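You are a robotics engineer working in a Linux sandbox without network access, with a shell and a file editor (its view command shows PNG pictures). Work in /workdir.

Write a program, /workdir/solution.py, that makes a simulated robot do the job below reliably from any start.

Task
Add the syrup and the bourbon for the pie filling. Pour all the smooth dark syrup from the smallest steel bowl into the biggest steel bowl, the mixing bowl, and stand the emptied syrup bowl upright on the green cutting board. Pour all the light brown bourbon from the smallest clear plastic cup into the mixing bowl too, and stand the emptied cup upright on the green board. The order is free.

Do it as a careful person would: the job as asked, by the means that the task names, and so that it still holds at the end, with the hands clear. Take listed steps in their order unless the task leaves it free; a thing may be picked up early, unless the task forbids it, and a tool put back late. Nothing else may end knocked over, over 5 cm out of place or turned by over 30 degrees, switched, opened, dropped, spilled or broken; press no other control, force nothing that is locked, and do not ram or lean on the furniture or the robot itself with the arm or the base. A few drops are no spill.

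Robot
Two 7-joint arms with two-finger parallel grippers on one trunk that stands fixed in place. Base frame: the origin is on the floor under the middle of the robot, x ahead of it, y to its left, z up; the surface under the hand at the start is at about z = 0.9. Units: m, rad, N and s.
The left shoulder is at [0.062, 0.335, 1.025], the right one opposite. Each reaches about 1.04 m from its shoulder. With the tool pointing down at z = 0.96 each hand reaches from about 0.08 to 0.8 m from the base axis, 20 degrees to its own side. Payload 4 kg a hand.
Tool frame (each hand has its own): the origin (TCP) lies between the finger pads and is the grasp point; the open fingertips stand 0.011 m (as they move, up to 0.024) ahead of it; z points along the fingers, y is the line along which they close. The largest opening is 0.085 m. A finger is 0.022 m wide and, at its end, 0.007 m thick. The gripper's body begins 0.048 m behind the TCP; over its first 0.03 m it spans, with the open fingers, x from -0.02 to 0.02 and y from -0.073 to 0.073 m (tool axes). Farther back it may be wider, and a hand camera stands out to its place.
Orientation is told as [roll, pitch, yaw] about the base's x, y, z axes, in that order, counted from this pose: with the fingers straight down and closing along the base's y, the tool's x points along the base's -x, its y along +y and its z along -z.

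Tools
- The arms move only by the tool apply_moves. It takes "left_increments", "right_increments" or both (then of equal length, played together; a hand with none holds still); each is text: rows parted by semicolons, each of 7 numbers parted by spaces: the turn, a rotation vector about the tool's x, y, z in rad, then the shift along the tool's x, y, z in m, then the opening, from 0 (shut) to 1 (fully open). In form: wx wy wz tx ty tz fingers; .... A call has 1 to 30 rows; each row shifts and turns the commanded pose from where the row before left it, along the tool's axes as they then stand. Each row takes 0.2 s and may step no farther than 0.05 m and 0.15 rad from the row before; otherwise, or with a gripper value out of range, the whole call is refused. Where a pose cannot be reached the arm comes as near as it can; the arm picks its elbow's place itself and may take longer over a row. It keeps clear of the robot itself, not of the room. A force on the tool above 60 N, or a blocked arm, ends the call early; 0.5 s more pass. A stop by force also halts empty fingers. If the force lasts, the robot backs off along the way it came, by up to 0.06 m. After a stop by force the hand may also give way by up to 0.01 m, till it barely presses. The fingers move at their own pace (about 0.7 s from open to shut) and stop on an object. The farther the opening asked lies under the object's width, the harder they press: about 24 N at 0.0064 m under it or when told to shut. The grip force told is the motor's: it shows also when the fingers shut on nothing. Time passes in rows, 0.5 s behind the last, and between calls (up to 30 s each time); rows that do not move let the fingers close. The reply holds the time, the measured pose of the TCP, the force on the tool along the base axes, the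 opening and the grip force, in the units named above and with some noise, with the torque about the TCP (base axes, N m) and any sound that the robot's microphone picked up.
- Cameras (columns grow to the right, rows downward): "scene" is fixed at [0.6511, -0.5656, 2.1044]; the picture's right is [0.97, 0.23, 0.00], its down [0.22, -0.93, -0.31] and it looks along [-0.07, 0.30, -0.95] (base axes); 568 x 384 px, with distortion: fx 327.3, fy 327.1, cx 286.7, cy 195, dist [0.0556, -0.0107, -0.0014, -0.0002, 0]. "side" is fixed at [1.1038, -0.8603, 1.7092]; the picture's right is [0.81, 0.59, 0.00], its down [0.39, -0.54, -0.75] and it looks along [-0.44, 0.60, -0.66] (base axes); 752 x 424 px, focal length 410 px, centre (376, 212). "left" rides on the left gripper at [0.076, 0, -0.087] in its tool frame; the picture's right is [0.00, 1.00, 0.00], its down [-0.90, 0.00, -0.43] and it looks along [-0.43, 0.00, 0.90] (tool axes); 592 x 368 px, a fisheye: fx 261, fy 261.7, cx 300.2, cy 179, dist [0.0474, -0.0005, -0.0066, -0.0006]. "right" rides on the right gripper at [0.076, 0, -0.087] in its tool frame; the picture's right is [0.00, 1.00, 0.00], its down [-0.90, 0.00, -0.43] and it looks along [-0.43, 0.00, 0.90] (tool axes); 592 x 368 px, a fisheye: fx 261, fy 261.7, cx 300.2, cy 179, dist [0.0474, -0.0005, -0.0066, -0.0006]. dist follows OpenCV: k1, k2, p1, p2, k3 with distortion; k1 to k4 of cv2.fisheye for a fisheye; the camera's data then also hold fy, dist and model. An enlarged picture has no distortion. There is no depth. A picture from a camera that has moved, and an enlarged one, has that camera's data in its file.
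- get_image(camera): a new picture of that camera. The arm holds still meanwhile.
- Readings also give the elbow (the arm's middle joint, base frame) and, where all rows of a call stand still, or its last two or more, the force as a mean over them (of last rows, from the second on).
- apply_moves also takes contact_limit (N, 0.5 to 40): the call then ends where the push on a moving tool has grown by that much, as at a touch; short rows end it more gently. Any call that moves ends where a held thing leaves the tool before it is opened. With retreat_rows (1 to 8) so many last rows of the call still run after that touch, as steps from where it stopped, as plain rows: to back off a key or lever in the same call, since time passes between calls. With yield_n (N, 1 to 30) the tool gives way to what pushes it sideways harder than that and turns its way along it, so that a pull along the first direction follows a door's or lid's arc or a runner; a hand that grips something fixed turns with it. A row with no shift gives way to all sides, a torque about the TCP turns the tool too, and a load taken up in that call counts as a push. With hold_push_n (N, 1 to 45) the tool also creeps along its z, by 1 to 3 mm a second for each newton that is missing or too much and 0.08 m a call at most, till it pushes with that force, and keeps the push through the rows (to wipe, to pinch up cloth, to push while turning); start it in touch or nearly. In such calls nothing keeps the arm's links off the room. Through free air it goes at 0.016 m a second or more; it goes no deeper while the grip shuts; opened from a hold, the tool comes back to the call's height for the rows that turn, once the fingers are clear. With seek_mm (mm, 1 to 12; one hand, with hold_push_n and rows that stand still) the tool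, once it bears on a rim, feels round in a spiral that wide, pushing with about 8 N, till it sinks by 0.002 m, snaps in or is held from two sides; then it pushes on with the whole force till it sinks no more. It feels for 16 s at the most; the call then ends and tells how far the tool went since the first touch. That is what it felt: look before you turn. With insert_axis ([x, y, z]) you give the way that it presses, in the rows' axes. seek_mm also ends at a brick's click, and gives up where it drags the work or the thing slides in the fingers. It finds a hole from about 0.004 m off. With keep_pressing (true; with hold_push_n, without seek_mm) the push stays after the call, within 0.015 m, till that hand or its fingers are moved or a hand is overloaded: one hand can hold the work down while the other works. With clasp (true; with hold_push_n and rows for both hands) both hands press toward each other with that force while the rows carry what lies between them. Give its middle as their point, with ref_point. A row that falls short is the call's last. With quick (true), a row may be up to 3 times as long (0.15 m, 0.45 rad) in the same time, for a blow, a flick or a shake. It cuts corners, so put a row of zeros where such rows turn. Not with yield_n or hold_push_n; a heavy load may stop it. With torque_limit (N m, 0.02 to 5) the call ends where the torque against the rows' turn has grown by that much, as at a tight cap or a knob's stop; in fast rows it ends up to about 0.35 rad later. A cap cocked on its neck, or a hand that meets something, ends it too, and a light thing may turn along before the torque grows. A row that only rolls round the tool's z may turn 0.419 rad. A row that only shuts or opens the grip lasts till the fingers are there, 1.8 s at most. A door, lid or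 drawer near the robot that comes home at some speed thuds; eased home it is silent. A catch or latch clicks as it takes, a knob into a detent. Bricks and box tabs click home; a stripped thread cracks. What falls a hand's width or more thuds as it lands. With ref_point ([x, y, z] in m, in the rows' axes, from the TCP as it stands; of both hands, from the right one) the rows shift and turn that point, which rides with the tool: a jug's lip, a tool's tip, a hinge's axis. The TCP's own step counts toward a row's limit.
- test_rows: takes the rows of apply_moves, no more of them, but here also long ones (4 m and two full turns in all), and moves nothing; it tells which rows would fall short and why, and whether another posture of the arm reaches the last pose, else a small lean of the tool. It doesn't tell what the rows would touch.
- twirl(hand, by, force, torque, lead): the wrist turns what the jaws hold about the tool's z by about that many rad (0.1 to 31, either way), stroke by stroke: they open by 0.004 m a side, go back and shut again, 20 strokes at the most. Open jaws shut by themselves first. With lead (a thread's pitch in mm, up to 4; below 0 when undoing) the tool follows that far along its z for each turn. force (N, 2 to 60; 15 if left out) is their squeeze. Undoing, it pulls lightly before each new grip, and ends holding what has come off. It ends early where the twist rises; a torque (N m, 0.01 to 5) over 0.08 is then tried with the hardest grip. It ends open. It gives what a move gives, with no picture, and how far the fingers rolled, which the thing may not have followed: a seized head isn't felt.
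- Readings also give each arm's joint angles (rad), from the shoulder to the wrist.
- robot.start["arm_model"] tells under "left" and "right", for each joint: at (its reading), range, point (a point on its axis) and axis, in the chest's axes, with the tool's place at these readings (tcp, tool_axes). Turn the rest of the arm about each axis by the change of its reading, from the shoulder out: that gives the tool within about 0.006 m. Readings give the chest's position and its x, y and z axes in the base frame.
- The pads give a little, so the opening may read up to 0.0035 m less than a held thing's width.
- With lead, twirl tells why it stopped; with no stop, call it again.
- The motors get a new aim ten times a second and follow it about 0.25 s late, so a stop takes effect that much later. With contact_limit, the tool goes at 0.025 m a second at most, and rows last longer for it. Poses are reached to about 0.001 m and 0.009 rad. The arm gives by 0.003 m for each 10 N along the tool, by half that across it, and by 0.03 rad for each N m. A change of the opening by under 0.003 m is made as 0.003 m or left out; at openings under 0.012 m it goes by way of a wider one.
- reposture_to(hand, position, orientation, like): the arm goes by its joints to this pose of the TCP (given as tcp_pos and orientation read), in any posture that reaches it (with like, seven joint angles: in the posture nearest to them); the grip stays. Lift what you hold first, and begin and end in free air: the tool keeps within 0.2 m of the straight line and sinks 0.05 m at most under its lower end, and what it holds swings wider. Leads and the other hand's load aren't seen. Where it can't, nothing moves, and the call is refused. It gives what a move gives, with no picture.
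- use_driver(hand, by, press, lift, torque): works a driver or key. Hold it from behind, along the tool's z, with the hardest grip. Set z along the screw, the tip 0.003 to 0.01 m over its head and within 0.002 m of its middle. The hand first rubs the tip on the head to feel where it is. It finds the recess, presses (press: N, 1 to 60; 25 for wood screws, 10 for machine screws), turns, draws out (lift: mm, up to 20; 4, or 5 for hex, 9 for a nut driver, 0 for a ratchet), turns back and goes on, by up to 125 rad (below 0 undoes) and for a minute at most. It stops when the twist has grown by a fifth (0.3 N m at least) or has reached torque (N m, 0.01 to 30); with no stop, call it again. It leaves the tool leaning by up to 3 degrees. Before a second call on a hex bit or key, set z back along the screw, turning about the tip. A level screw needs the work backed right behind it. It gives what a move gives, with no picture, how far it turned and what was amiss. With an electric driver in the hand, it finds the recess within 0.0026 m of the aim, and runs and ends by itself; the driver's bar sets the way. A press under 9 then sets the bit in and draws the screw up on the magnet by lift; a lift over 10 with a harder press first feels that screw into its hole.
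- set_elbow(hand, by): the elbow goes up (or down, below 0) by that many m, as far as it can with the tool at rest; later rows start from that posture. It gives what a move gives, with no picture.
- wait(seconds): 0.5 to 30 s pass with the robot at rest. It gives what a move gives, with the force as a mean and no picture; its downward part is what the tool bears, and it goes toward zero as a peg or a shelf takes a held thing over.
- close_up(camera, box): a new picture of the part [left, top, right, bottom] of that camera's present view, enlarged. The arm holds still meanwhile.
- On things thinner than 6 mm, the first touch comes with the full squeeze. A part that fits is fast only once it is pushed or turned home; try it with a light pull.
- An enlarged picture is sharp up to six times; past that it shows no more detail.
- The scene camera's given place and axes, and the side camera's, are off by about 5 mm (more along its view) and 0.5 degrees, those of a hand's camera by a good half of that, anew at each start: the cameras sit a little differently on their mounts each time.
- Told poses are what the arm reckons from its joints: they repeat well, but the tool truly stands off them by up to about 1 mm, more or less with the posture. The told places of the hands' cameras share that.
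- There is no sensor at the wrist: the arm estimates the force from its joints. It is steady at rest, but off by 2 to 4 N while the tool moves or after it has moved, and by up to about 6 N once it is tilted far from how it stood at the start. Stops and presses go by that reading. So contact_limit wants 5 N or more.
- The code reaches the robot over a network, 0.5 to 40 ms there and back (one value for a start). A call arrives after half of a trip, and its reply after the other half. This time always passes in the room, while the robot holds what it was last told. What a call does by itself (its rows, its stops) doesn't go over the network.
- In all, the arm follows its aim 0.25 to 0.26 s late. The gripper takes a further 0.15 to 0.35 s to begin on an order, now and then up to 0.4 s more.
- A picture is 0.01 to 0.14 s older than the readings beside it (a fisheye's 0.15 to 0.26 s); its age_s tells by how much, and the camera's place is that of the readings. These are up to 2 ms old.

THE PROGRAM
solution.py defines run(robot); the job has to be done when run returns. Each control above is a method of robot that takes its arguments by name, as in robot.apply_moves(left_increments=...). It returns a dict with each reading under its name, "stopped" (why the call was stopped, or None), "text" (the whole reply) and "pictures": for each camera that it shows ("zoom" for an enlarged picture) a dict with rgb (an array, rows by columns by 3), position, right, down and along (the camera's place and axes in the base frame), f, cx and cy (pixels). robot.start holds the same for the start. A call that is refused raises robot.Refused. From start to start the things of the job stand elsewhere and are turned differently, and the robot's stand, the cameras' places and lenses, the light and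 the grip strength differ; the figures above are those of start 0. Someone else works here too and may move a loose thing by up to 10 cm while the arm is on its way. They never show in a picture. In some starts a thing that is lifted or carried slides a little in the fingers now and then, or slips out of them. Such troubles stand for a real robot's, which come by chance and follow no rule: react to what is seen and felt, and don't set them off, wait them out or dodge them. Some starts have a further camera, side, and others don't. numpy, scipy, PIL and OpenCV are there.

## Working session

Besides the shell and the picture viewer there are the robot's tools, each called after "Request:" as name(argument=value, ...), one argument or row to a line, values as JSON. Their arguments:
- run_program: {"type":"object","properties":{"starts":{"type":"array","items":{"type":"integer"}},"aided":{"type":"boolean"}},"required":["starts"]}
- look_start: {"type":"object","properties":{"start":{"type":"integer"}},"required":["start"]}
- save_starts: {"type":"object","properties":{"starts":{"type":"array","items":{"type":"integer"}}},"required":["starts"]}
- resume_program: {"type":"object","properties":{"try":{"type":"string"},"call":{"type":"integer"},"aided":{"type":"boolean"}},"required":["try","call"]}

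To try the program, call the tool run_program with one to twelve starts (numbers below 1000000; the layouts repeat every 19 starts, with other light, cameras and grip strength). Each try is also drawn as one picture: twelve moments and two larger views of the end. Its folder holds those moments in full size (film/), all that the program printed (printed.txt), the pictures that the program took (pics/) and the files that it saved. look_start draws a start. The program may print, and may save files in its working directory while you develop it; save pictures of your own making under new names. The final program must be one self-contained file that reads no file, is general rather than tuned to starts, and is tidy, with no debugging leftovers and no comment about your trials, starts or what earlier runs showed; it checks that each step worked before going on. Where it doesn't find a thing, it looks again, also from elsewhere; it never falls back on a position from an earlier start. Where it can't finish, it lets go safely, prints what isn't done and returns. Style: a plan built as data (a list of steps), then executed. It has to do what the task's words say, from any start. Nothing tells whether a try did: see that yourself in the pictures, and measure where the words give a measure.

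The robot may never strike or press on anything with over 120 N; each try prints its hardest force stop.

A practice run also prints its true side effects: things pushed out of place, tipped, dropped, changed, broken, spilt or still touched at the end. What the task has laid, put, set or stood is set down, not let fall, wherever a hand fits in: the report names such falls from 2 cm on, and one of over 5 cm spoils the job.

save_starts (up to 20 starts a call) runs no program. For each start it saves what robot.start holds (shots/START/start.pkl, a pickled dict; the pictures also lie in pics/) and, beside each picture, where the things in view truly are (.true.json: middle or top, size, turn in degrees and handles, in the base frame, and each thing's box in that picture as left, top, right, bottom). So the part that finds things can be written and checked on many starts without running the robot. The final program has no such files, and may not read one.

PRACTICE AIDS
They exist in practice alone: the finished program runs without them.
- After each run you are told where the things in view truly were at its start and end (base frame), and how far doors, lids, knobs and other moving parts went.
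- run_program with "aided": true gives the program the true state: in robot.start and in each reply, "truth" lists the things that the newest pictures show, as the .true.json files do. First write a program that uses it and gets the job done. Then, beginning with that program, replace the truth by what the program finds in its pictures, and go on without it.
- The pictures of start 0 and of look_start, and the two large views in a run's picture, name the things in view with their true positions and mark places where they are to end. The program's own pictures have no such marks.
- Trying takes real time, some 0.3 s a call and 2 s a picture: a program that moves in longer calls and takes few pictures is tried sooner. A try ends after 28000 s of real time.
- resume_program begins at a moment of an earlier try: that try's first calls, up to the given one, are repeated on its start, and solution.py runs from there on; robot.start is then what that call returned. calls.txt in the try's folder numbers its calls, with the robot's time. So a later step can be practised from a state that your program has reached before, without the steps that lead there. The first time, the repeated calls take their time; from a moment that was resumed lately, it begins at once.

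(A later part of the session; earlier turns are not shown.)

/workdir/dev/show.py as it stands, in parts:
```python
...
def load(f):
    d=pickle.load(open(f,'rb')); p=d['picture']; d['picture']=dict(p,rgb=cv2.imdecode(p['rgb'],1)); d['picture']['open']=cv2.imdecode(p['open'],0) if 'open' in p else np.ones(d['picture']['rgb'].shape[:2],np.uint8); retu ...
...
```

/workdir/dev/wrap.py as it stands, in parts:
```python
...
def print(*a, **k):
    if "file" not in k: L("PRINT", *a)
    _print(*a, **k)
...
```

```bash
cd /workdir; ls; ls runs | tail -15; cut -c1-260 runs/019_start30/log.txt | sed -n '1,200p' | grep -v "^.\{6\} board\|others" | tail -75
```

```text
dev
dev_bak1
dev_bak2
pics
runs
shots
solution.py
start0
018_start16
018_start3
018_start7
019_start19
019_start20
019_start21
019_start23
019_start25
019_start27
019_start29
019_start30
019_start31
019_start32
019_start34
019_start36
 267.9 measure 177 left bourbon cup span 25 score 0.28 err [-322.3, 382.7] brown 0.00
 267.9 measure 178 left bourbon cup span 25 score 0.20 err [-400.3, -327.3] brown 0.00
 267.9 measure 179 left bourbon cup span 25 score 0.19 err [-588.5, 260.2] brown 0.00
 272.0 measure 182 left bourbon cup span 25 score 0.33 err [-394.4, 766.0] brown 0.00
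 272.0 measure 183 left bourbon cup span 25 score 0.34 err [-411.1, 503.3] brown 0.17
 272.0 measure 184 left bourbon cup span 25 score 0.38 err [-321.6, 304.1] brown 0.38
 272.0 measure 185 left bourbon cup span 25 score 0.31 err [-242.3, 225.3] brown 0.00
 281.7 measure 189 right bourbon cup span 25 score 0.26 err [-465.7, 343.3] brown 0.00
 281.7 measure 190 right bourbon cup span 25 score 0.50 err [-288.9, -413.4] brown 0.00
 281.7 measure 191 right bourbon cup span 25 score 0.18 err [-511.7, -36.2] brown 0.00
 281.7 measure 192 right bourbon cup span 25 score 0.25 err [-702.7, 424.7] brown 0.00
 285.8 measure 195 right bourbon cup span 25 score 0.34 err [-17.1, -24.7] brown 0.00
 285.8 measure 196 right bourbon cup span 25 score 0.27 err [-229.6, 118.5] brown 0.00
 285.8 measure 197 right bourbon cup span 25 score 0.28 err [-322.7, -502.0] brown 0.00
 285.8 measure 198 right bourbon cup span 25 score 0.23 err [-469.6, 319.4] brown 0.00
 285.8 PRINT Trouble in the step 'pick up the bourbon cup': the bourbon cup is not to be seen standing anywhere.
 292.2 measure 202 scene mixing bowl span 25 score 0.72 err [1.7, -2.1] brown 0.25
 292.2 measure 204 scene syrup bowl span 25 score 0.78 err [4.3, 0.4] brown 0.23
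 292.2 measure 206 scene bourbon cup span 25 score 0.40 err [179.6, -220.0] brown 0.00
 292.2 measure 207 scene bourbon cup span 25 score 0.27 err [-697.0, -174.7] brown 0.00
 292.2 measure 208 scene bourbon cup span 25 score 0.29 err [-318.5, -532.8] brown 0.00
 292.2 measure 209 scene bourbon cup span 25 score 0.34 err [-798.4, 106.1] brown 0.00
 292.2 measure 211 side bourbon cup span 25 score 0.43 err [-4.3, -23.4] brown 0.00
 292.2 measure 212 side bourbon cup span 25 score 0.31 err [-228.3, -675.3] brown 0.00
 292.2 measure 213 side bourbon cup span 25 score 0.34 err [-207.7, 106.6] brown 0.00
 292.2 measure 214 side bourbon cup span 25 score 0.33 err [-439.1, 130.6] brown 0.00
 301.2 measure 217 left bourbon cup span 25 score 0.36 err [-542.3, -253.3] brown 0.23
 301.2 measure 218 left bourbon cup span 25 score 0.29 err [-321.6, 384.2] brown 0.00
 301.2 measure 219 left bourbon cup span 25 score 0.20 err [-400.3, -328.0] brown 0.00
 301.2 measure 220 left bourbon cup span 25 score 0.19 err [-586.9, 261.2] brown 0.00
 305.1 measure 223 left bourbon cup span 25 score 0.32 err [-411.8, 503.8] brown 0.15
 305.1 measure 224 left bourbon cup span 25 score 0.33 err [-392.6, 766.1] brown 0.00
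 305.1 measure 225 left bourbon cup span 25 score 0.31 err [-241.6, 225.2] brown 0.00
 305.1 measure 226 left bourbon cup span 25 score 0.27 err [-239.6, 32.6] brown 0.00
 314.1 measure 230 right bourbon cup span 25 score 0.26 err [-471.7, 341.3] brown 0.00
 314.1 measure 231 right bourbon cup span 25 score 0.24 err [-702.7, 424.7] brown 0.00
 314.1 measure 232 right bourbon cup span 25 score 0.17 err [-511.5, -36.3] brown 0.00
 314.1 measure 233 right bourbon cup span 25 score 0.24 err [-642.9, 471.1] brown 0.00
 318.1 measure 236 right bourbon cup span 25 score 0.34 err [-17.1, -24.7] brown 0.00
 318.1 measure 237 right bourbon cup span 25 score 0.27 err [-229.1, 118.6] brown 0.00
 318.1 measure 238 right bourbon cup span 25 score 0.29 err [-322.3, -501.9] brown 0.00
 318.1 measure 239 right bourbon cup span 25 score 0.22 err [-471.6, 292.6] brown 0.00
 318.1 PRINT Trouble in the step 'pick up the bourbon cup': the bourbon cup is not to be seen standing anywhere.
 324.1 measure 243 scene mixing bowl span 25 score 0.72 err [1.6, -2.1] brown 0.25
 324.1 measure 245 scene syrup bowl span 25 score 0.78 err [4.3, 0.3] brown 0.23
 324.1 measure 247 scene bourbon cup span 25 score 0.34 err [-798.3, 106.0] brown 0.00
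 324.1 measure 248 scene bourbon cup span 25 score 0.40 err [179.6, -220.0] brown 0.00
 324.1 measure 249 scene bourbon cup span 25 score 0.27 err [-697.0, -175.3] brown 0.00
 324.1 measure 250 scene bourbon cup span 25 score 0.29 err [-240.5, -661.4] brown 0.00
 324.1 measure 252 side bourbon cup span 25 score 0.43 err [-4.3, -23.4] brown 0.00
 324.1 measure 253 side bourbon cup span 25 score 0.34 err [-208.3, 106.6] brown 0.00
 324.1 measure 254 side bourbon cup span 25 score 0.31 err [-228.3, -675.3] brown 0.00
 324.1 measure 255 side bourbon cup span 25 score 0.18 err [-466.2, -685.4] brown 0.00
 333.8 measure 258 left bourbon cup span 25 score 0.34 err [-541.0, -253.3] brown 0.23
 333.8 measure 259 left bourbon cup span 25 score 0.29 err [-321.2, 383.4] brown 0.00
 333.8 measure 260 left bourbon cup span 25 score 0.20 err [-400.4, -328.0] brown 0.00
 333.8 measure 261 left bourbon cup span 25 score 0.17 err [-523.0, 319.9] brown 0.00
 338.1 measure 264 left bourbon cup span 25 score 0.33 err [-393.8, 765.5] brown 0.00
 338.1 measure 265 left bourbon cup span 25 score 0.31 err [-430.4, 496.6] brown 0.19
 338.1 measure 266 left bourbon cup span 25 score 0.31 err [-242.3, 225.3] brown 0.00
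 338.1 measure 267 left bourbon cup span 25 score 0.29 err [-325.5, 358.0] brown 0.00
 347.9 measure 271 right bourbon cup span 25 score 0.26 err [-467.0, 340.7] brown 0.00
 347.9 measure 272 right bourbon cup span 25 score 0.25 err [-702.3, 424.9] brown 0.00
 347.9 measure 273 right bourbon cup span 25 score 0.17 err [-511.1, -36.6] brown 0.00
 347.9 measure 274 right bourbon cup span 25 score 0.24 err [-642.4, 471.2] brown 0.00
 352.4 measure 277 right bourbon cup span 25 score 0.21 err [-77.1, 617.4] brown 0.00
 352.4 measure 278 right bourbon cup span 25 score 0.34 err [-17.7, -24.7] brown 0.00
 352.4 measure 279 right bourbon cup span 25 score 0.27 err [-229.7, 118.6] brown 0.00
 352.4 measure 280 right bourbon cup span 25 score 0.21 err [-470.3, 320.0] brown 0.00
 352.4 PRINT Trouble in the step 'pick up the bourbon cup': the bourbon cup is not to be seen standing anywhere.
 358.8 measure 285 scene syrup bowl span 25 score 0.78 err [4.3, 0.2] brown 0.23
 358.8 PRINT Not done: pick up the bourbon cup.
Not done: stand the bourbon cup on the board.
Not done: see the empty bourbon cup on the board.
 358.8 end; real 1191 s, cpu 65 s {'get_image': [48, 76.9], 'close_up': [146, 308.1], 'apply_moves': [43, 389.8], 'reposture_to': [30, 283.4], 'wait': [18, 69.5]}
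```

```bash
cd /workdir; grep -h "fingers.* 0.74 \|held.*bourbon" runs/019_*/log.txt runs/018_*/log.txt | cut -c1-150 | head -120
```

```text
 137.0 fingers 80 left 0.74 w 0.0669 force 11.2 tcp [0.8531, 0.101, 0.9344] [('portion cup', [0.855, 0.099, 0.923], 0)]
 144.7 held 83 bourbon cup score 0.71 w 0.0669 lean exp 0 est 3 true 0 exp-true [-2.0, 2.3, -0.5] est-true [1.6, -0.5, -3.4] brown 0.42 gap 5 mm 3 deg
 153.4 held 87 bourbon cup score 0.68 w 0.0669 lean exp 0 est 7 true 0 exp-true [-1.1, 1.6, 0.8] est-true [3.0, -0.4, -1.5] brown 0.42 gap 4 mm 8 deg
 169.2 held 92 bourbon cup score 0.34 w 0.0669 lean exp 112 est 112 true 112 exp-true [1.1, 2.6, -0.4] est-true [0.4, -1.6, -3.4] brown 0.00 gap 5 mm 
 175.4 held 94 bourbon cup score 0.58 w 0.0669 lean exp 0 est 4 true 0 exp-true [-1.4, 0.7, 0.9] est-true [2.1, -0.6, -2.0] brown 0.10 gap 4 mm 4 deg
 182.5 held 101 bourbon cup score 0.64 w 0.0669 lean exp 0 est 2 true 0 exp-true [-1.0, 1.9, 0.7] est-true [2.6, -0.7, -1.8] brown 0.00 gap 5 mm 1 deg
 138.8 fingers 84 right 0.74 w 0.0671 force 8.9 tcp [0.8202, 0.0242, 0.9356] [('portion cup', [0.816, 0.022, 0.923], 0)]
 147.4 held 87 bourbon cup score 0.66 w 0.0671 lean exp 0 est 3 true 0 exp-true [3.9, 1.0, -0.4] est-true [2.4, 1.6, 8.8] brown 0.36 gap 9 mm 3 deg
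 158.1 held 91 bourbon cup score 0.62 w 0.0671 lean exp 0 est 9 true 0 exp-true [-0.7, -4.6, 0.2] est-true [0.2, -1.3, 8.6] brown 0.33 gap 8 mm 9 deg
 173.9 held 96 bourbon cup score 0.45 w 0.0671 lean exp 112 est 114 true 112 exp-true [1.1, 1.4, -4.3] est-true [-1.6, -7.3, -5.6] brown 0.00 gap 9 mm
 180.3 held 98 bourbon cup score 0.55 w 0.0671 lean exp 0 est 2 true 0 exp-true [-0.1, -4.7, -0.2] est-true [1.1, -3.1, 9.0] brown 0.01 gap 10 mm 2 de
 196.7 held 106 bourbon cup score 0.52 w 0.0671 lean exp 0 est 3 true 0 exp-true [3.6, 3.1, 0.1] est-true [0.9, 1.4, 8.1] brown 0.00 gap 8 mm 3 deg
 144.2 fingers 87 left 0.74 w 0.0663 force 8.3 tcp [0.8708, 0.0325, 0.9344] [('portion cup', [0.87, 0.033, 0.923], 0)]
 152.8 held 90 bourbon cup score 0.69 w 0.0659 lean exp 0 est 3 true 0 exp-true [0.7, 0.3, -0.3] est-true [0.9, 0.2, 3.0] brown 0.40 gap 3 mm 3 deg
 161.3 held 94 bourbon cup score 0.68 w 0.0655 lean exp 0 est 7 true 4 exp-true [0.9, 1.9, -2.6] est-true [2.2, 1.1, 2.7] brown 0.40 gap 5 mm 8 deg
 177.2 held 99 bourbon cup score 0.40 w 0.0655 lean exp 112 est 109 true 114 exp-true [-3.8, 1.1, -0.4] est-true [3.2, 2.7, -3.1] brown 0.00 gap 8 mm 
 183.5 held 101 bourbon cup score 0.53 w 0.0652 lean exp 0 est 9 true 6 exp-true [0.5, 4.1, -3.4] est-true [2.0, 2.0, 3.3] brown 0.08 gap 7 mm 9 deg
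 191.2 held 108 bourbon cup score 0.49 w 0.0652 lean exp 0 est 4 true 8 exp-true [3.4, 2.0, -5.9] est-true [2.1, 1.4, 1.9] brown 0.00 gap 8 mm 4 deg
 151.3 fingers 86 right 0.74 w 0.0667 force 9.6 tcp [0.9335, -0.2815, 0.9355] [('portion cup', [0.932, -0.283, 0.923], 0)]
 160.1 held 89 bourbon cup score 0.69 w 0.0667 lean exp 0 est 2 true 0 exp-true [0.4, 2.4, 0.0] est-true [-1.0, 3.8, 8.6] brown 0.40 gap 9 mm 2 deg
 167.0 held 92 bourbon cup score 0.67 w 0.0667 lean exp 0 est 6 true 1 exp-true [0.8, 2.8, -1.4] est-true [-0.9, 2.9, 6.8] brown 0.44 gap 9 mm 6 deg
 182.9 held 97 bourbon cup score 0.38 w 0.0667 lean exp 112 est 109 true 111 exp-true [1.7, -2.3, -1.5] est-true [-1.5, 5.1, -5.5] brown 0.00 gap 9 mm
 189.1 held 99 bourbon cup score 0.62 w 0.0667 lean exp 0 est 2 true 0 exp-true [0.9, 2.4, -1.9] est-true [-2.0, 2.5, 6.4] brown 0.04 gap 9 mm 2 deg
 196.9 held 106 bourbon cup score 0.58 w 0.0667 lean exp 0 est 3 true 1 exp-true [1.0, 1.5, -1.9] est-true [-1.9, -0.2, 6.2] brown 0.00 gap 9 mm 3 deg
 136.7 fingers 84 left 0.74 w 0.0668 force 7.0 tcp [0.9197, 0.1413, 0.934] [('portion cup', [0.926, 0.14, 0.923], 0)]
 144.7 held 87 bourbon cup score 0.71 w 0.0668 lean exp 0 est 3 true 0 exp-true [-4.9, 1.6, -0.3] est-true [-1.6, -2.6, -0.5] brown 0.40 gap 5 mm 3 de
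 152.4 held 91 bourbon cup score 0.67 w 0.0668 lean exp 0 est 7 true 0 exp-true [0.5, 5.1, 0.0] est-true [-3.3, -0.2, -0.8] brown 0.40 gap 6 mm 7 deg
 168.1 held 96 bourbon cup score 0.44 w 0.0668 lean exp 112 est 113 true 112 exp-true [-3.5, 0.9, 4.9] est-true [-3.1, 1.4, -1.5] brown 0.00 gap 7 mm 
 174.4 held 98 bourbon cup score 0.62 w 0.0668 lean exp 0 est 1 true 0 exp-true [0.2, 5.6, -0.1] est-true [-3.9, 1.1, -0.8] brown 0.00 gap 6 mm 1 deg
 182.6 held 105 bourbon cup score 0.62 w 0.0668 lean exp 0 est 1 true 0 exp-true [1.4, 5.3, -0.2] est-true [-3.2, 2.0, -0.4] brown 0.00 gap 6 mm 1 deg
 141.9 fingers 81 right 0.74 w 0.066 force 7.1 tcp [0.7833, -0.0848, 0.9344] [('portion cup', [0.784, -0.082, 0.923], 0)]
 150.2 held 84 bourbon cup score 0.68 w 0.066 lean exp 0 est 5 true 0 exp-true [-0.9, -2.4, -0.0] est-true [1.8, 1.4, 2.1] brown 0.40 gap 4 mm 5 deg
 155.3 held 87 bourbon cup score 0.72 w 0.066 lean exp 0 est 6 true 0 exp-true [0.3, -3.2, -1.1] est-true [1.2, 1.8, 1.6] brown 0.39 gap 5 mm 6 deg
 171.2 held 92 bourbon cup score 0.29 w 0.066 lean exp 112 est 113 true 112 exp-true [-1.5, -0.7, 4.1] est-true [0.9, 1.3, 0.2] brown 0.00 gap 5 mm 1 
 177.5 held 94 bourbon cup score 0.60 w 0.066 lean exp 0 est 1 true 0 exp-true [1.0, -3.1, -0.5] est-true [1.8, 0.4, 0.7] brown 0.02 gap 4 mm 1 deg
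 197.1 held 103 bourbon cup score 0.59 w 0.066 lean exp 0 est 1 true 0 exp-true [-2.4, 2.1, -0.7] est-true [-1.3, -1.9, 0.6] brown 0.00 gap 4 mm 1 deg
 136.7 fingers 81 right 0.74 w 0.0659 force 8.9 tcp [0.9617, -0.0421, 0.9341] [('portion cup', [0.957, -0.043, 0.923], 0)]
 144.9 held 84 bourbon cup score 0.63 w 0.0659 lean exp 0 est 6 true 0 exp-true [4.5, 0.6, -0.6] est-true [0.0, -0.5, 7.7] brown 0.42 gap 9 mm 6 deg
 151.4 held 87 bourbon cup score 0.61 w 0.0659 lean exp 0 est 4 true 0 exp-true [3.0, -3.4, 0.1] est-true [3.0, -2.9, 2.2] brown 0.46 gap 2 mm 4 deg
 167.3 held 92 bourbon cup score 0.46 w 0.0659 lean exp 112 est 114 true 112 exp-true [3.2, 1.2, -3.2] est-true [1.4, -7.9, -3.3] brown 0.00 gap 9 mm 
 173.6 held 94 bourbon cup score 0.53 w 0.0659 lean exp 0 est 0 true 0 exp-true [3.4, -2.9, 0.2] est-true [2.7, -1.8, 3.4] brown 0.19 gap 3 mm 0 deg
 274.9 held 200 bourbon cup score 0.59 w 0.0659 lean exp 0 est 2 true 0 exp-true [3.7, -3.3, 0.4] est-true [1.7, -0.8, 6.5] brown 0.00 gap 7 mm 2 deg
 146.2 fingers 81 right 0.74 w 0.0657 force 6.8 tcp [0.932, -0.1008, 0.9341] [('portion cup', [0.94, -0.1, 0.923], 0)]
 154.1 held 84 bourbon cup score 0.67 w 0.0657 lean exp 0 est 1 true 0 exp-true [-7.7, -0.8, -0.7] est-true [0.8, -1.0, -6.5] brown 0.38 gap 10 mm 1 d
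 162.7 held 88 bourbon cup score 0.67 w 0.0653 lean exp 0 est 2 true 3 exp-true [-6.8, 5.3, -1.4] est-true [-1.2, 0.5, -3.8] brown 0.35 gap 8 mm 2 deg
 178.7 held 93 bourbon cup score 0.33 w 0.0647 lean exp 112 est 113 true 110 exp-true [-4.4, -0.9, 10.4] est-true [-2.2, 1.9, 2.3] brown 0.00 gap 9 mm
 185.2 held 95 bourbon cup score 0.64 w 0.0647 lean exp 0 est 0 true 1 exp-true [-8.3, 6.2, -5.4] est-true [-1.2, 0.2, -5.2] brown 0.06 gap 9 mm 0 deg
 139.7 fingers 80 right 0.74 w 0.0659 force 8.0 tcp [0.9999, -0.1711, 0.9343] [('portion cup', [0.997, -0.172, 0.923], 0)]
 148.1 held 83 bourbon cup score 0.69 w 0.0659 lean exp 0 est 3 true 0 exp-true [2.3, 0.9, 0.1] est-true [-1.6, -0.2, 8.8] brown 0.39 gap 10 mm 3 deg
 154.9 held 87 bourbon cup score 0.63 w 0.0659 lean exp 0 est 8 true 0 exp-true [2.0, 2.0, -0.2] est-true [-0.4, -0.4, 7.5] brown 0.39 gap 9 mm 8 deg
 170.7 held 92 bourbon cup score 0.46 w 0.0659 lean exp 112 est 114 true 112 exp-true [1.9, -1.3, -1.7] est-true [-0.4, 8.9, -2.1] brown 0.00 gap 10 m
 177.0 held 94 bourbon cup score 0.62 w 0.0659 lean exp 0 est 4 true 0 exp-true [2.3, 1.4, -0.3] est-true [-0.4, -1.3, 7.9] brown 0.02 gap 9 mm 4 deg
 186.5 held 101 bourbon cup score 0.62 w 0.0659 lean exp 0 est 3 true 0 exp-true [-0.0, 2.7, -0.6] est-true [1.2, -2.3, 9.7] brown 0.00 gap 11 mm 3 de
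 145.3 fingers 81 right 0.74 w 0.0669 force 9.8 tcp [0.8579, -0.2532, 0.9347] [('portion cup', [0.856, -0.253, 0.923], 0)]
 153.2 held 84 bourbon cup score 0.69 w 0.0669 lean exp 0 est 4 true 0 exp-true [2.6, -0.5, -0.3] est-true [1.6, -2.0, 3.8] brown 0.40 gap 5 mm 4 deg
 162.2 held 88 bourbon cup score 0.64 w 0.0669 lean exp 0 est 6 true 0 exp-true [-0.0, -2.0, -0.5] est-true [-1.7, 0.1, 2.9] brown 0.40 gap 4 mm 6 deg
 178.1 held 93 bourbon cup score 0.44 w 0.0669 lean exp 112 est 113 true 112 exp-true [1.4, 0.4, -2.0] est-true [-1.9, -3.1, -2.7] brown 0.00 gap 5 mm
 184.4 held 95 bourbon cup score 0.54 w 0.0669 lean exp 0 est 2 true 0 exp-true [0.2, -2.0, -0.7] est-true [-1.0, -0.5, 2.9] brown 0.01 gap 4 mm 2 deg
 192.1 held 102 bourbon cup score 0.60 w 0.0669 lean exp 0 est 1 true 1 exp-true [1.2, -2.1, -0.5] est-true [-0.7, -2.0, 3.4] brown 0.00 gap 4 mm 1 de
 141.6 fingers 81 right 0.74 w 0.0668 force 10.9 tcp [0.8966, -0.2025, 0.9347] [('portion cup', [0.899, -0.202, 0.923], 0)]
 149.4 held 84 bourbon cup score 0.72 w 0.0668 lean exp 0 est 2 true 0 exp-true [-3.1, -1.0, -0.1] est-true [-3.2, 1.4, 3.4] brown 0.39 gap 4 mm 2 deg
 156.4 held 88 bourbon cup score 0.67 w 0.0668 lean exp 0 est 3 true 2 exp-true [-2.3, -0.4, 0.2] est-true [-5.1, -0.3, 4.4] brown 0.42 gap 5 mm 4 deg
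 172.2 held 93 bourbon cup score 0.34 w 0.0665 lean exp 112 est 109 true 111 exp-true [-1.3, 0.2, -0.5] est-true [-4.2, 4.2, -3.1] brown 0.00 gap 6 mm
 178.4 held 95 bourbon cup score 0.63 w 0.0665 lean exp 0 est 1 true 3 exp-true [-1.2, -0.8, 0.9] est-true [-4.1, -0.7, 4.2] brown 0.05 gap 4 mm 1 deg
 187.9 held 105 bourbon cup score 0.57 w 0.0665 lean exp 0 est 0 true 2 exp-true [-0.5, -0.0, 1.6] est-true [-3.4, -0.6, 5.0] brown 0.00 gap 5 mm 0 de
 154.8 fingers 91 right 0.74 w 0.0662 force 10.0 tcp [0.9337, -0.084, 0.9344] [('portion cup', [0.932, -0.083, 0.923], 0)]
 163.2 held 94 bourbon cup score 0.71 w 0.0662 lean exp 0 est 4 true 0 exp-true [1.4, 0.5, -0.1] est-true [-1.5, 0.7, 8.6] brown 0.38 gap 9 mm 4 deg
 171.0 held 98 bourbon cup score 0.70 w 0.0662 lean exp 0 est 6 true 0 exp-true [-0.3, 0.9, -0.5] est-true [-2.2, -0.5, 8.3] brown 0.37 gap 9 mm 6 deg
 187.2 held 103 bourbon cup score 0.39 w 0.0662 lean exp 112 est 108 true 112 exp-true [0.7, -1.6, -1.4] est-true [-2.7, 7.3, -4.6] brown 0.00 gap 10 
 193.4 held 105 bourbon cup score 0.56 w 0.0662 lean exp 0 est 0 true 1 exp-true [0.8, 0.5, -0.2] est-true [-2.2, -1.5, 8.6] brown 0.03 gap 9 mm 0 deg
 200.6 held 112 bourbon cup score 0.54 w 0.0662 lean exp 0 est 2 true 0 exp-true [-0.2, 1.0, -0.6] est-true [-2.9, -1.5, 8.2] brown 0.00 gap 9 mm 3 de
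 180.0 fingers 106 right 0.74 w 0.0667 force 11.5 tcp [0.8579, -0.2518, 0.9363] [('portion cup', [0.855, -0.252, 0.923], 0)]
 187.9 held 109 bourbon cup score 0.68 w 0.0667 lean exp 0 est 3 true 0 exp-true [1.9, 0.2, -0.6] est-true [-0.3, 0.3, 7.3] brown 0.40 gap 8 mm 4 deg
 196.8 held 114 bourbon cup score 0.63 w 0.0667 lean exp 0 est 7 true 0 exp-true [-0.1, -2.5, 0.0] est-true [-0.6, 0.8, 7.4] brown 0.39 gap 8 mm 7 deg
 212.6 held 119 bourbon cup score 0.47 w 0.0664 lean exp 112 est 112 true 110 exp-true [2.1, 0.6, -2.3] est-true [-2.2, -6.1, -2.7] brown 0.00 gap 8 m
 218.9 held 121 bourbon cup score 0.53 w 0.0664 lean exp 0 est 1 true 2 exp-true [0.9, -3.0, 0.3] est-true [0.5, -0.3, 7.2] brown 0.00 gap 8 mm 1 deg
 226.6 held 128 bourbon cup score 0.62 w 0.0664 lean exp 0 est 3 true 2 exp-true [2.2, -2.2, 0.8] est-true [0.4, -0.2, 8.0] brown 0.00 gap 8 mm 3 deg
 142.9 fingers 84 left 0.74 w 0.067 force 10.3 tcp [0.8511, 0.0468, 0.9346] [('portion cup', [0.853, 0.047, 0.923], 0)]
 150.7 held 87 bourbon cup score 0.72 w 0.067 lean exp 0 est 1 true 0 exp-true [-1.4, 0.6, -0.0] est-true [2.2, -0.3, -2.4] brown 0.41 gap 4 mm 1 deg
 159.4 held 91 bourbon cup score 0.67 w 0.067 lean exp 0 est 6 true 2 exp-true [-1.5, 0.4, -0.1] est-true [-0.2, -0.1, -2.2] brown 0.40 gap 3 mm 6 deg
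 175.3 held 96 bourbon cup score 0.42 w 0.0659 lean exp 112 est 111 true 113 exp-true [-0.3, 2.3, 0.7] est-true [-0.3, -0.4, -2.5] brown 0.00 gap 4 mm
 181.5 held 98 bourbon cup score 0.62 w 0.0659 lean exp 0 est 5 true 2 exp-true [-2.0, 0.9, -1.6] est-true [1.9, -0.6, -4.6] brown 0.02 gap 4 mm 5 deg
 192.1 held 105 bourbon cup score 0.55 w 0.0651 lean exp 0 est 1 true 8 exp-true [3.3, 0.4, -6.8] est-true [0.2, -2.6, -4.0] brown 0.00 gap 5 mm 1 deg
 138.6 fingers 80 right 0.74 w 0.066 force 13.7 tcp [0.8956, -0.2056, 0.9351] [('portion cup', [0.899, -0.205, 0.923], 0)]
 146.2 held 83 bourbon cup score 0.72 w 0.066 lean exp 0 est 2 true 0 exp-true [-3.5, -0.6, -0.1] est-true [-3.3, -0.9, 3.9] brown 0.39 gap 4 mm 2 deg
 152.9 held 86 bourbon cup score 0.72 w 0.0655 lean exp 0 est 7 true 1 exp-true [-2.8, -4.2, -2.2] est-true [-1.6, -2.1, 1.8] brown 0.40 gap 4 mm 7 de
 169.1 held 91 bourbon cup score 0.42 w 0.0655 lean exp 112 est 112 true 111 exp-true [-2.6, -0.9, 4.1] est-true [-3.1, 3.7, 0.7] brown 0.00 gap 6 mm 
 175.3 held 93 bourbon cup score 0.57 w 0.0653 lean exp 0 est 1 true 3 exp-true [-2.6, -5.7, -2.8] est-true [-2.1, -3.3, 2.6] brown 0.07 gap 6 mm 1 de
 182.7 held 100 bourbon cup score 0.50 w 0.0653 lean exp 0 est 3 true 5 exp-true [-3.5, -7.8, -4.3] est-true [-2.0, -3.9, 2.5] brown 0.00 gap 8 mm 3 d
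 135.9 fingers 79 right 0.74 w 0.0671 force 9.7 tcp [0.9791, -0.2294, 0.935] [('portion cup', [0.981, -0.23, 0.923], 0)]
 144.0 held 82 bourbon cup score 0.67 w 0.0671 lean exp 0 est 3 true 0 exp-true [-1.7, 0.5, -0.1] est-true [-2.9, 1.5, 4.0] brown 0.39 gap 5 mm 3 deg
 150.8 held 85 bourbon cup score 0.60 w 0.0671 lean exp 0 est 7 true 1 exp-true [-0.8, 1.1, 0.1] est-true [-0.0, 2.1, 3.7] brown 0.39 gap 4 mm 7 deg
 166.8 held 90 bourbon cup score 0.40 w 0.0671 lean exp 112 est 109 true 112 exp-true [-0.8, 0.0, 0.4] est-true [-2.4, -9.7, 0.5] brown 0.00 gap 10 mm
 173.1 held 92 bourbon cup score 0.62 w 0.0671 lean exp 0 est 3 true 0 exp-true [-0.8, 2.1, 0.0] est-true [-0.1, 3.5, 3.9] brown 0.00 gap 4 mm 3 deg
 181.0 held 99 bourbon cup score 0.63 w 0.0671 lean exp 0 est 3 true 0 exp-true [-0.9, 0.8, 0.3] est-true [-1.2, 2.7, 4.3] brown 0.00 gap 5 mm 3 deg
 139.5 fingers 79 right 0.74 w 0.0669 force 11.3 tcp [0.8006, 0.0342, 0.9351] [('portion cup', [0.796, 0.033, 0.923], 0)]
 147.8 held 82 bourbon cup score 0.65 w 0.0663 lean exp 0 est 4 true 0 exp-true [5.5, 1.5, -0.8] est-true [7.4, 2.5, 3.9] brown 0.41 gap 5 mm 4 deg
 157.6 held 86 bourbon cup score 0.61 w 0.0663 lean exp 0 est 5 true 0 exp-true [0.9, -6.0, 0.6] est-true [1.9, -8.7, 6.0] brown 0.39 gap 6 mm 5 deg
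 173.5 held 91 bourbon cup score 0.44 w 0.0663 lean exp 112 est 113 true 111 exp-true [2.3, 1.0, -5.8] est-true [1.7, -3.1, -8.2] brown 0.00 gap 5 mm 
 179.8 held 93 bourbon cup score 0.55 w 0.0663 lean exp 0 est 17 true 1 exp-true [0.3, -6.1, 0.2] est-true [0.5, -10.9, 10.3] brown 0.01 gap 10 mm 17 
 187.8 held 100 bourbon cup score 0.58 w 0.0663 lean exp 0 est 3 true 1 exp-true [3.0, -5.2, 0.2] est-true [4.2, -6.6, 4.3] brown 0.00 gap 4 mm 3 deg
 138.8 fingers 86 right 0.74 w 0.0668 force 10.5 tcp [0.7808, -0.2479, 0.9349] [('portion cup', [0.784, -0.246, 0.923], 0)]
 146.9 held 89 bourbon cup score 0.63 w 0.0668 lean exp 0 est 4 true 0 exp-true [-3.5, -1.8, -0.2] est-true [-0.2, 0.5, 3.4] brown 0.31 gap 5 mm 4 deg
 153.6 held 92 bourbon cup score 0.65 w 0.0668 lean exp 0 est 3 true 0 exp-true [1.7, -3.9, -0.1] est-true [1.5, 0.4, 2.4] brown 0.43 gap 5 mm 3 deg
 169.3 held 97 bourbon cup score 0.39 w 0.0668 lean exp 112 est 110 true 112 exp-true [-1.6, 0.2, 2.8] est-true [-1.2, 3.1, -1.4] brown 0.00 gap 5 mm 
 175.6 held 99 bourbon cup score 0.56 w 0.0668 lean exp 0 est 0 true 0 exp-true [1.3, -2.9, 0.3] est-true [0.9, 0.5, 2.3] brown 0.00 gap 4 mm 0 deg
 193.4 held 108 bourbon cup score 0.63 w 0.0668 lean exp 0 est 2 true 0 exp-true [-2.9, 2.9, 0.1] est-true [-1.0, 0.1, 3.1] brown 0.00 gap 4 mm 1 deg
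```

```bash
cd /workdir; for s in 29 30; do echo == $s; grep -h "way \|grip \|PRINT\|call \|NOT ALL\|REFUSED" runs/019_start$s/log.txt | cut -c1-220 | head -30; done; cat dev/t_plan.py; python3 - <<'E'
import pickle
s=pickle.load(open('/workdir/shots/0/start.pkl','rb'))
print(s['arm_model']['right']['range']); print(s['arm_model']['right']['axis']); print(s['arm_model']['right']['at'])
E
```

```text
== 29
  18.8 grip syrup bowl left 0 cost 0.2 [ 0.69 -0.04 -0.72] [0.12, 0.14, -0.08, 1.59, 0.18, 0.66, 0.27]
  52.4 way pour cost 3.0 q [0.85, 0.47, -0.4, 1.36, 0.45, 0.6, 0.14] 15.0 24.0
  84.3 way stand cost 0.7 q [0.45, 0.64, -1.07, 1.15, 0.24, 0.93, 0.97] [ 0.285 -0.376  0.967] [-0.12 -0.69 -0.72]
  96.9   call 54 apply_moves stopped in row 15 (left hand): touch []
 112.5 grip bourbon cup right 1 cost 1.4 [ 0.78  0.25 -0.57] [0.26, 0.71, -0.11, 0.86, 0.11, 0.62, -0.05]
 144.9 way pour cost 3.2 q [1.74, 0.58, 1.37, 1.83, 0.43, 0.81, -1.44] -45.0 276.0
 173.6 way stand cost 1015.7 q [3.05, 1.0, 2.63, 2.15, 0.07, 1.08, -0.61] [ 0.316 -0.184  0.948] [ 0.82  0.01 -0.57]
 173.6 PRINT Trouble in the step 'stand the bourbon cup on the board': no free place on the board is in reach for the bourbon cup.
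 177.7 way stand cost 1016.0 q [2.79, -0.53, 0.07, 2.22, 0.7, 2.04, -2.29] [ 0.316 -0.184  0.948] [ 0.79  0.22 -0.57]
 187.2   call 104 apply_moves None [('right hand out of reach, approached as far as the arm can', 'row 2 (row 2: joint 1 at its end (1 is at the shoulder); short by 0.006 m and 0.0 rad)')]
 187.2 PRINT Trouble in getting clear: the right hand didn't get there: the arm fell short.
 190.5 way stand cost 771.2 q [1.81, -1.28, 0.91, 0.78, 0.89, 1.79, 0.91] [ 0.656 -0.656  0.948] [ 0.56  0.6  -0.57]
 193.2   call 111 apply_moves None [('right hand out of reach, approached as far as the arm can', 'row 3 (row 3: joint 1 at its end (1 is at the shoulder); short by 0.008 m and 0.0 rad)')]
 193.2 PRINT Trouble in getting clear: the right hand didn't get there: the arm fell short.
 196.7 way stand cost 760.9 q [3.05, 0.08, 1.47, 1.87, 0.69, 1.84, -2.19] [ 0.3   -0.2    0.948] [ 0.71 -0.42 -0.57]
 199.6   call 118 apply_moves None [('right hand out of reach, approached as far as the arm can', 'row 4 (row 4: joint 1 at its end (1 is at the shoulder); short by 0.011 m and 0.0 rad)')]
 199.6 PRINT Trouble in getting clear: the right hand didn't get there: the arm fell short.
 199.6 way stand cost 762.2 q [3.04, 0.04, 1.38, 1.88, 0.69, 1.89, -2.26] [ 0.3   -0.224  0.948] [ 0.67 -0.47 -0.57]
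 199.6 PRINT Trouble in the step 'stand the bourbon cup on the board': no free place on the board is in reach for the bourbon cup.
 204.1 way stand cost 762.3 q [3.05, 0.03, 1.27, 1.88, 0.69, 1.9, -2.27] [ 0.28  -0.184  0.948] [ 0.74 -0.35 -0.57]
 206.7   call 127 apply_moves None [('right hand out of reach, approached as far as the arm can', 'row 3 (row 3: joint 1 at its end (1 is at the shoulder); short by 0.007 m and 0.0 rad)')]
 206.7 PRINT Trouble in getting clear: the right hand didn't get there: the arm fell short.
 210.2 way stand cost 762.4 q [3.05, 0.03, 1.26, 1.88, 0.69, 1.9, -2.27] [ 0.28  -0.184  0.948] [ 0.74 -0.35 -0.57]
 212.9   call 134 apply_moves None [('right hand out of reach, approached as far as the arm can', 'row 3 (row 3: joint 1 at its end (1 is at the shoulder); short by 0.008 m and 0.0 rad)')]
 212.9 PRINT Trouble in getting clear: the right hand didn't get there: the arm fell short.
 216.4 way stand cost 764.0 q [3.05, 0.27, 1.82, 1.91, 0.59, 1.77, -2.05] [ 0.28  -0.212  0.948] [ 0.71 -0.42 -0.57]
 219.1   call 141 apply_moves None [('right hand out of reach, approached as far as the arm can', 'row 3 (row 3: joint 1 at its end (1 is at the shoulder); short by 0.004 m and 0.0 rad)')]
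 219.1 PRINT Trouble in getting clear: the right hand didn't get there: the arm fell short.
 219.1 way stand cost 770.9 q [1.81, -1.28, 0.92, 0.78, 0.88, 1.79, 0.91] [ 0.656 -0.656  0.948] [ 0.56  0.6  -0.57]
 219.1 PRINT Trouble in the step 'stand the bourbon cup on the board': no free place on the board is in reach for the bourbon cup.
== 30
  22.1 grip syrup bowl left 0 cost 0.2 [ 0.68  0.12 -0.72] [0.67, 0.23, 0.28, 1.47, 0.47, 0.84, -0.3]
  59.3 way pour cost 3.0 q [0.97, 0.58, -0.33, 1.16, 0.44, 0.69, 0.13] 15.0 24.0
  91.8 way stand cost 0.3 q [0.63, 0.71, -0.95, 0.95, 0.24, 1.01, 0.99] [ 0.285 -0.422  0.966] [-0.13 -0.68 -0.72]
 105.0   call 54 apply_moves stopped in row 16 (left hand): touch []
 120.6 grip bourbon cup right 3 cost 2.4 [ 0.91 -0.02 -0.42] [0.75, 0.62, 0.55, 1.23, 0.43, 0.33, -0.83]
 154.1 way pour cost 3.2 q [1.9, 0.63, 1.58, 2.14, 0.77, 0.52, -1.74] -25.0 300.0
 185.2 way stand cost 765.6 q [1.64, -0.89, 2.28, 0.89, 2.64, -1.37, -1.67] [ 0.656 -0.705  0.948] [ 0.81  0.42 -0.42]
 185.2 PRINT Trouble in the step 'stand the bourbon cup on the board': no free place on the board is in reach for the bourbon cup.
 189.4 way stand cost 765.6 q [1.64, -0.89, 2.28, 0.89, 2.64, -1.37, -1.67] [ 0.656 -0.705  0.948] [ 0.81  0.42 -0.42]
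 197.6   call 104 apply_moves None [('right hand out of reach, approached as far as the arm can', 'row 3 (row 3: joint 1 at its end (1 is at the shoulder); short by 0.009 m and 0.0 rad)')]
 197.6 PRINT Trouble in getting clear: the right hand didn't get there: the arm fell short.
 199.2 PRINT The bourbon cup fell from the fingers; some of its liquid may be spilt.
 200.3   call 106 apply_moves None [('heard', 'thud')]
 202.1   call 108 apply_moves None [('right hand out of reach, approached as far as the arm can', 'row 1 (row 1: joint 1 at its end (1 is at the shoulder); short by 0.003 m and 0.0 rad)')]
 202.1 PRINT Trouble in getting clear: the right hand can't rise: the arm fell short.
 204.6   call 110 apply_moves None [('right hand out of reach, approached as far as the arm can', 'row 2 (row 2: joint 1 at its end (1 is at the shoulder); short by 0.014 m and 0.0 rad)')]
 204.6 PRINT Trouble in getting clear: the right hand can't rise: the arm fell short.
 205.3   call 111 apply_moves None [('right hand out of reach, approached as far as the arm can', 'row 1 (row 1: joint 1 at its end (1 is at the shoulder); short by 0.005 m and 0.0 rad)')]
 205.3 PRINT Trouble in the step 'pick up the bourbon cup': the right hand can't rise: the arm fell short.
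 207.6   call 113 apply_moves None [('right hand out of reach, approached as far as the arm can', 'row 1 (row 1: joint 1 at its end (1 is at the shoulder); short by 0.005 m and 0.0 rad)')]
 207.6 PRINT Trouble in getting clear: the right hand can't rise: the arm fell short.
 209.9   call 115 apply_moves None [('right hand out of reach, approached as far as the arm can', 'row 1 (row 1: joint 1 at its end (1 is at the shoulder); short by 0.004 m and 0.0 rad)')]
 209.9 PRINT Trouble in getting clear: the right hand can't rise: the arm fell short.
 212.2   call 117 apply_moves None [('right hand out of reach, approached as far as the arm can', 'row 1 (row 1: joint 1 at its end (1 is at the shoulder); short by 0.004 m and 0.0 rad)')]
 252.2 PRINT Trouble in the step 'pick up the bourbon cup': the bourbon cup is not to be seen standing anywhere.
 285.8 PRINT Trouble in the step 'pick up the bourbon cup': the bourbon cup is not to be seen standing anywhere.
 318.1 PRINT Trouble in the step 'pick up the bourbon cup': the bourbon cup is not to be seen standing anywhere.
 352.4 PRINT Trouble in the step 'pick up the bourbon cup': the bourbon cup is not to be seen standing anywhere.
 358.8 PRINT Not done: pick up the bourbon cup.
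import pickle,json,sys,time,types
from core import *
import core
def world(s):
    st=pickle.load(open(f'../shots/{s}/start.pkl','rb')); T={}
    import glob
    for f in glob.glob(f'../shots/{s}/pics/*.true.json'):
        d=json.load(open(f)); d=d if isinstance(d,list) else d['things']
        for t in d: T[t['name']]=t
    c=Cook(types.SimpleNamespace(start=st)); k=c.kitchen; c.body.state=dict(st)
    for h in HANDS:
        a=c.body.arms[h]; c.body.state[h+'_joint angles']=[np.radians(65)*np.sign(a.shoulder[1])*a.axes[0,2],0.05,0,1.35,0,1.3,-0.7]
    m=np.array(T['mixing bowl']['centre'][:2]); k.rims[MIXING_BOWL]=np.r_[m,1.022]
    k.others=[(np.r_[m+o,.976 if r<.07 else .956],r) for o,r in (((-.117,.218),.088),((-.005,.443),.08),((-.087,.602),.088),((.035,.25),.058),((.138,.311),.058))]
    b=m+[-.058,-.166]; R=turn_about(Z,np.radians(2))
    k.corners=np.array([[-.235,-.305,0],[.235,-.305,0],[.235,.305,0],[-.235,.305,0]])@R.T+np.r_[b,BOARD_Z]
    def box(c,hx,hy): return np.array([(c[0]+x,c[1]+y,0) for x in np.arange(-hx,hx,.003) for y in np.arange(-hy,hy,.003)])
    k.slim=np.vstack([box(m+[-.046,-.285],.155,.017),box(m+[-.053,-.40],.13,.025)]); k.bulky=box(m+[.03,-.29],.085,.04)
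    return c,T
if __name__=='__main__':
  for s in map(int,sys.argv[1:]):
    c,T=world(s); k=c.kitchen; o=[]
    k.rims[BOURBON_CUP]=np.r_[T['portion cup']['centre'][:2],.945]; k.rims[SYRUP_BOWL]=np.r_[T['syrup bowl']['centre'][:2],.948]
    for v in (SYRUP_BOWL,BOURBON_CUP):
        t=time.time(); hand,grip,pick=c.choose_grip(v); t=time.time()-t
        P=c.planner(hand,v); held=np.linalg.inv(grip.tool)
        pour=P.pour(v,grip,held,pick.last_joints,pick.stops[-1],k.rims[MIXING_BOWL]); sp=k.spots(v)
        stand=P.stand(v,held,pour.last_joints,pour.stops[0],sp); f=(stand.stops[-1]@held)[:3,3]; k.rims[v]=f
        room=sp[np.linalg.norm(sp[:,:2]-f[:2],axis=1).argmin(),2]
        o.append('%s%d pick %.1f pour %.1f stand %.1f at %s room %.0f (%.0fs)'%(hand[0],v.grips.index(grip),pick.cost,pour.cost,stand.cost,(f[:2]-k.rims[MIXING_BOWL][:2]).round(2),room*1e3,t))
    print(s,' | '.join(o),flush=True)
[[-3.05433, 3.05433], [-2.19911, 2.19911], [-3.05433, 3.05433], [0.03491, 2.53073], [-3.05433, 3.05433], [-2.04204, 2.04204], [-3.05433, 3.05433]]
[[0.0, 0.0, 1.0], [-0.4798, 0.8774, 0.0], [-0.1419, -0.0776, -0.9868], [-0.5709, 0.8208, 0.0175], [-0.738, -0.5037, -0.4491], [-0.5639, 0.8258, 0.0004], [-0.0006, -0.001, 1.0]]
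[0.50056, 0.16249, -0.10873, 0.94352, 0.0192, 2.0354, 2.5412]
```

```bash
cd /workdir; cat dev/t_why.py; sed -n 1,400p runs/019_start29/calls.txt | cut -c1-200 | sed -n 76,110p; ls runs/019_start29 | head -20
```

```text
from t_plan import *
import inspect,re,textwrap
src=textwrap.dedent(inspect.getsource(Planner.weigh)).replace("return cost + UNFIT","LAST.append(dict(cost=cost,miss=miss.max(axis=1),room=room,arm=arm_room,apart=between_arms,jr=joint_room.min(axis=1),jw=joint_room.argmin(axis=1),spare=spare_reach,unfit=unfit)); return cost + UNFIT")
core.LAST=LAST=[]; exec(src,core.__dict__); Planner.weigh=core.weigh
def rows(d,idx,lab=None):
    for i in idx: print('   ',lab[i] if lab is not None else i,' '.join('%s %.3f'%(k,v[i]) for k,v in d.items()))
if __name__=='__main__':
    c,T=world(3); k=c.kitchen; v=BOURBON_CUP
    k.rims[BOURBON_CUP]=np.r_[T['portion cup']['centre'][:2],.945]; k.rims[SYRUP_BOWL]=np.r_[k.rims[MIXING_BOWL][:2]+[-.18,-.16],.962]
    for hand,gi in (('left',4),('right',4),('right',3),('right',5)):
        P=c.planner(hand,v); g=v.grips[gi]; LAST.clear()
        w=P.pick(v,g,k.rims[v]); print(hand,gi)
        idx=np.argsort(LAST[0]['cost']+LAST[1]['cost'])[:5]; rows(LAST[0],idx); print(); rows(LAST[1],idx)
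        if hand=='left':
            po=P.pour(v,g,np.linalg.inv(g.tool),w.last_joints,w.stops[-1],k.rims[MIXING_BOWL]); print('pour',len(LAST[2]['cost'])); rows(LAST[2],np.argsort(LAST[2]['cost'])[:8])
76 128.7 s close_up
77 129.7 s apply_moves
78 133.6 s apply_moves
79 133.6 s close_up
80 135.7 s apply_moves
81 136.7 s wait
82 139.0 s apply_moves
83 144.9 s apply_moves
84 144.9 s close_up
85 145.1 s close_up
86 151.4 s apply_moves
87 151.4 s close_up
88 151.6 s close_up
89 158.3 s apply_moves
90 162.8 s apply_moves
91 167.3 s wait
92 167.3 s close_up
93 173.6 s apply_moves
94 173.7 s close_up
95 173.8 s close_up
96 173.9 s close_up
97 175.9 s wait
98 176.8 s apply_moves
99 177.7 s apply_moves
100 177.7 s close_up
101 177.8 s close_up
102 184.8 s apply_moves
103 186.3 s apply_moves
104 187.2 s apply_moves
105 188.7 s wait
106 189.6 s apply_moves
107 190.5 s apply_moves
108 190.5 s close_up
109 190.6 s close_up
110 192.1 s apply_moves
calls.txt
d_002_measure.pkl
d_003_measure.pkl
d_004_measure.pkl
d_005_measure.pkl
d_010_board.pkl
d_010_boardpic.pkl
d_012_measure.pkl
d_014_measure.pkl
d_016_measure.pkl
d_018_board.pkl
d_018_boardpic.pkl
d_024_measure.pkl
d_026_measure.pkl
d_029_measure.pkl
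d_034_held.pkl
d_035_measure.pkl
d_038_held.pkl
d_039_measure.pkl
d_043_held.pkl
```

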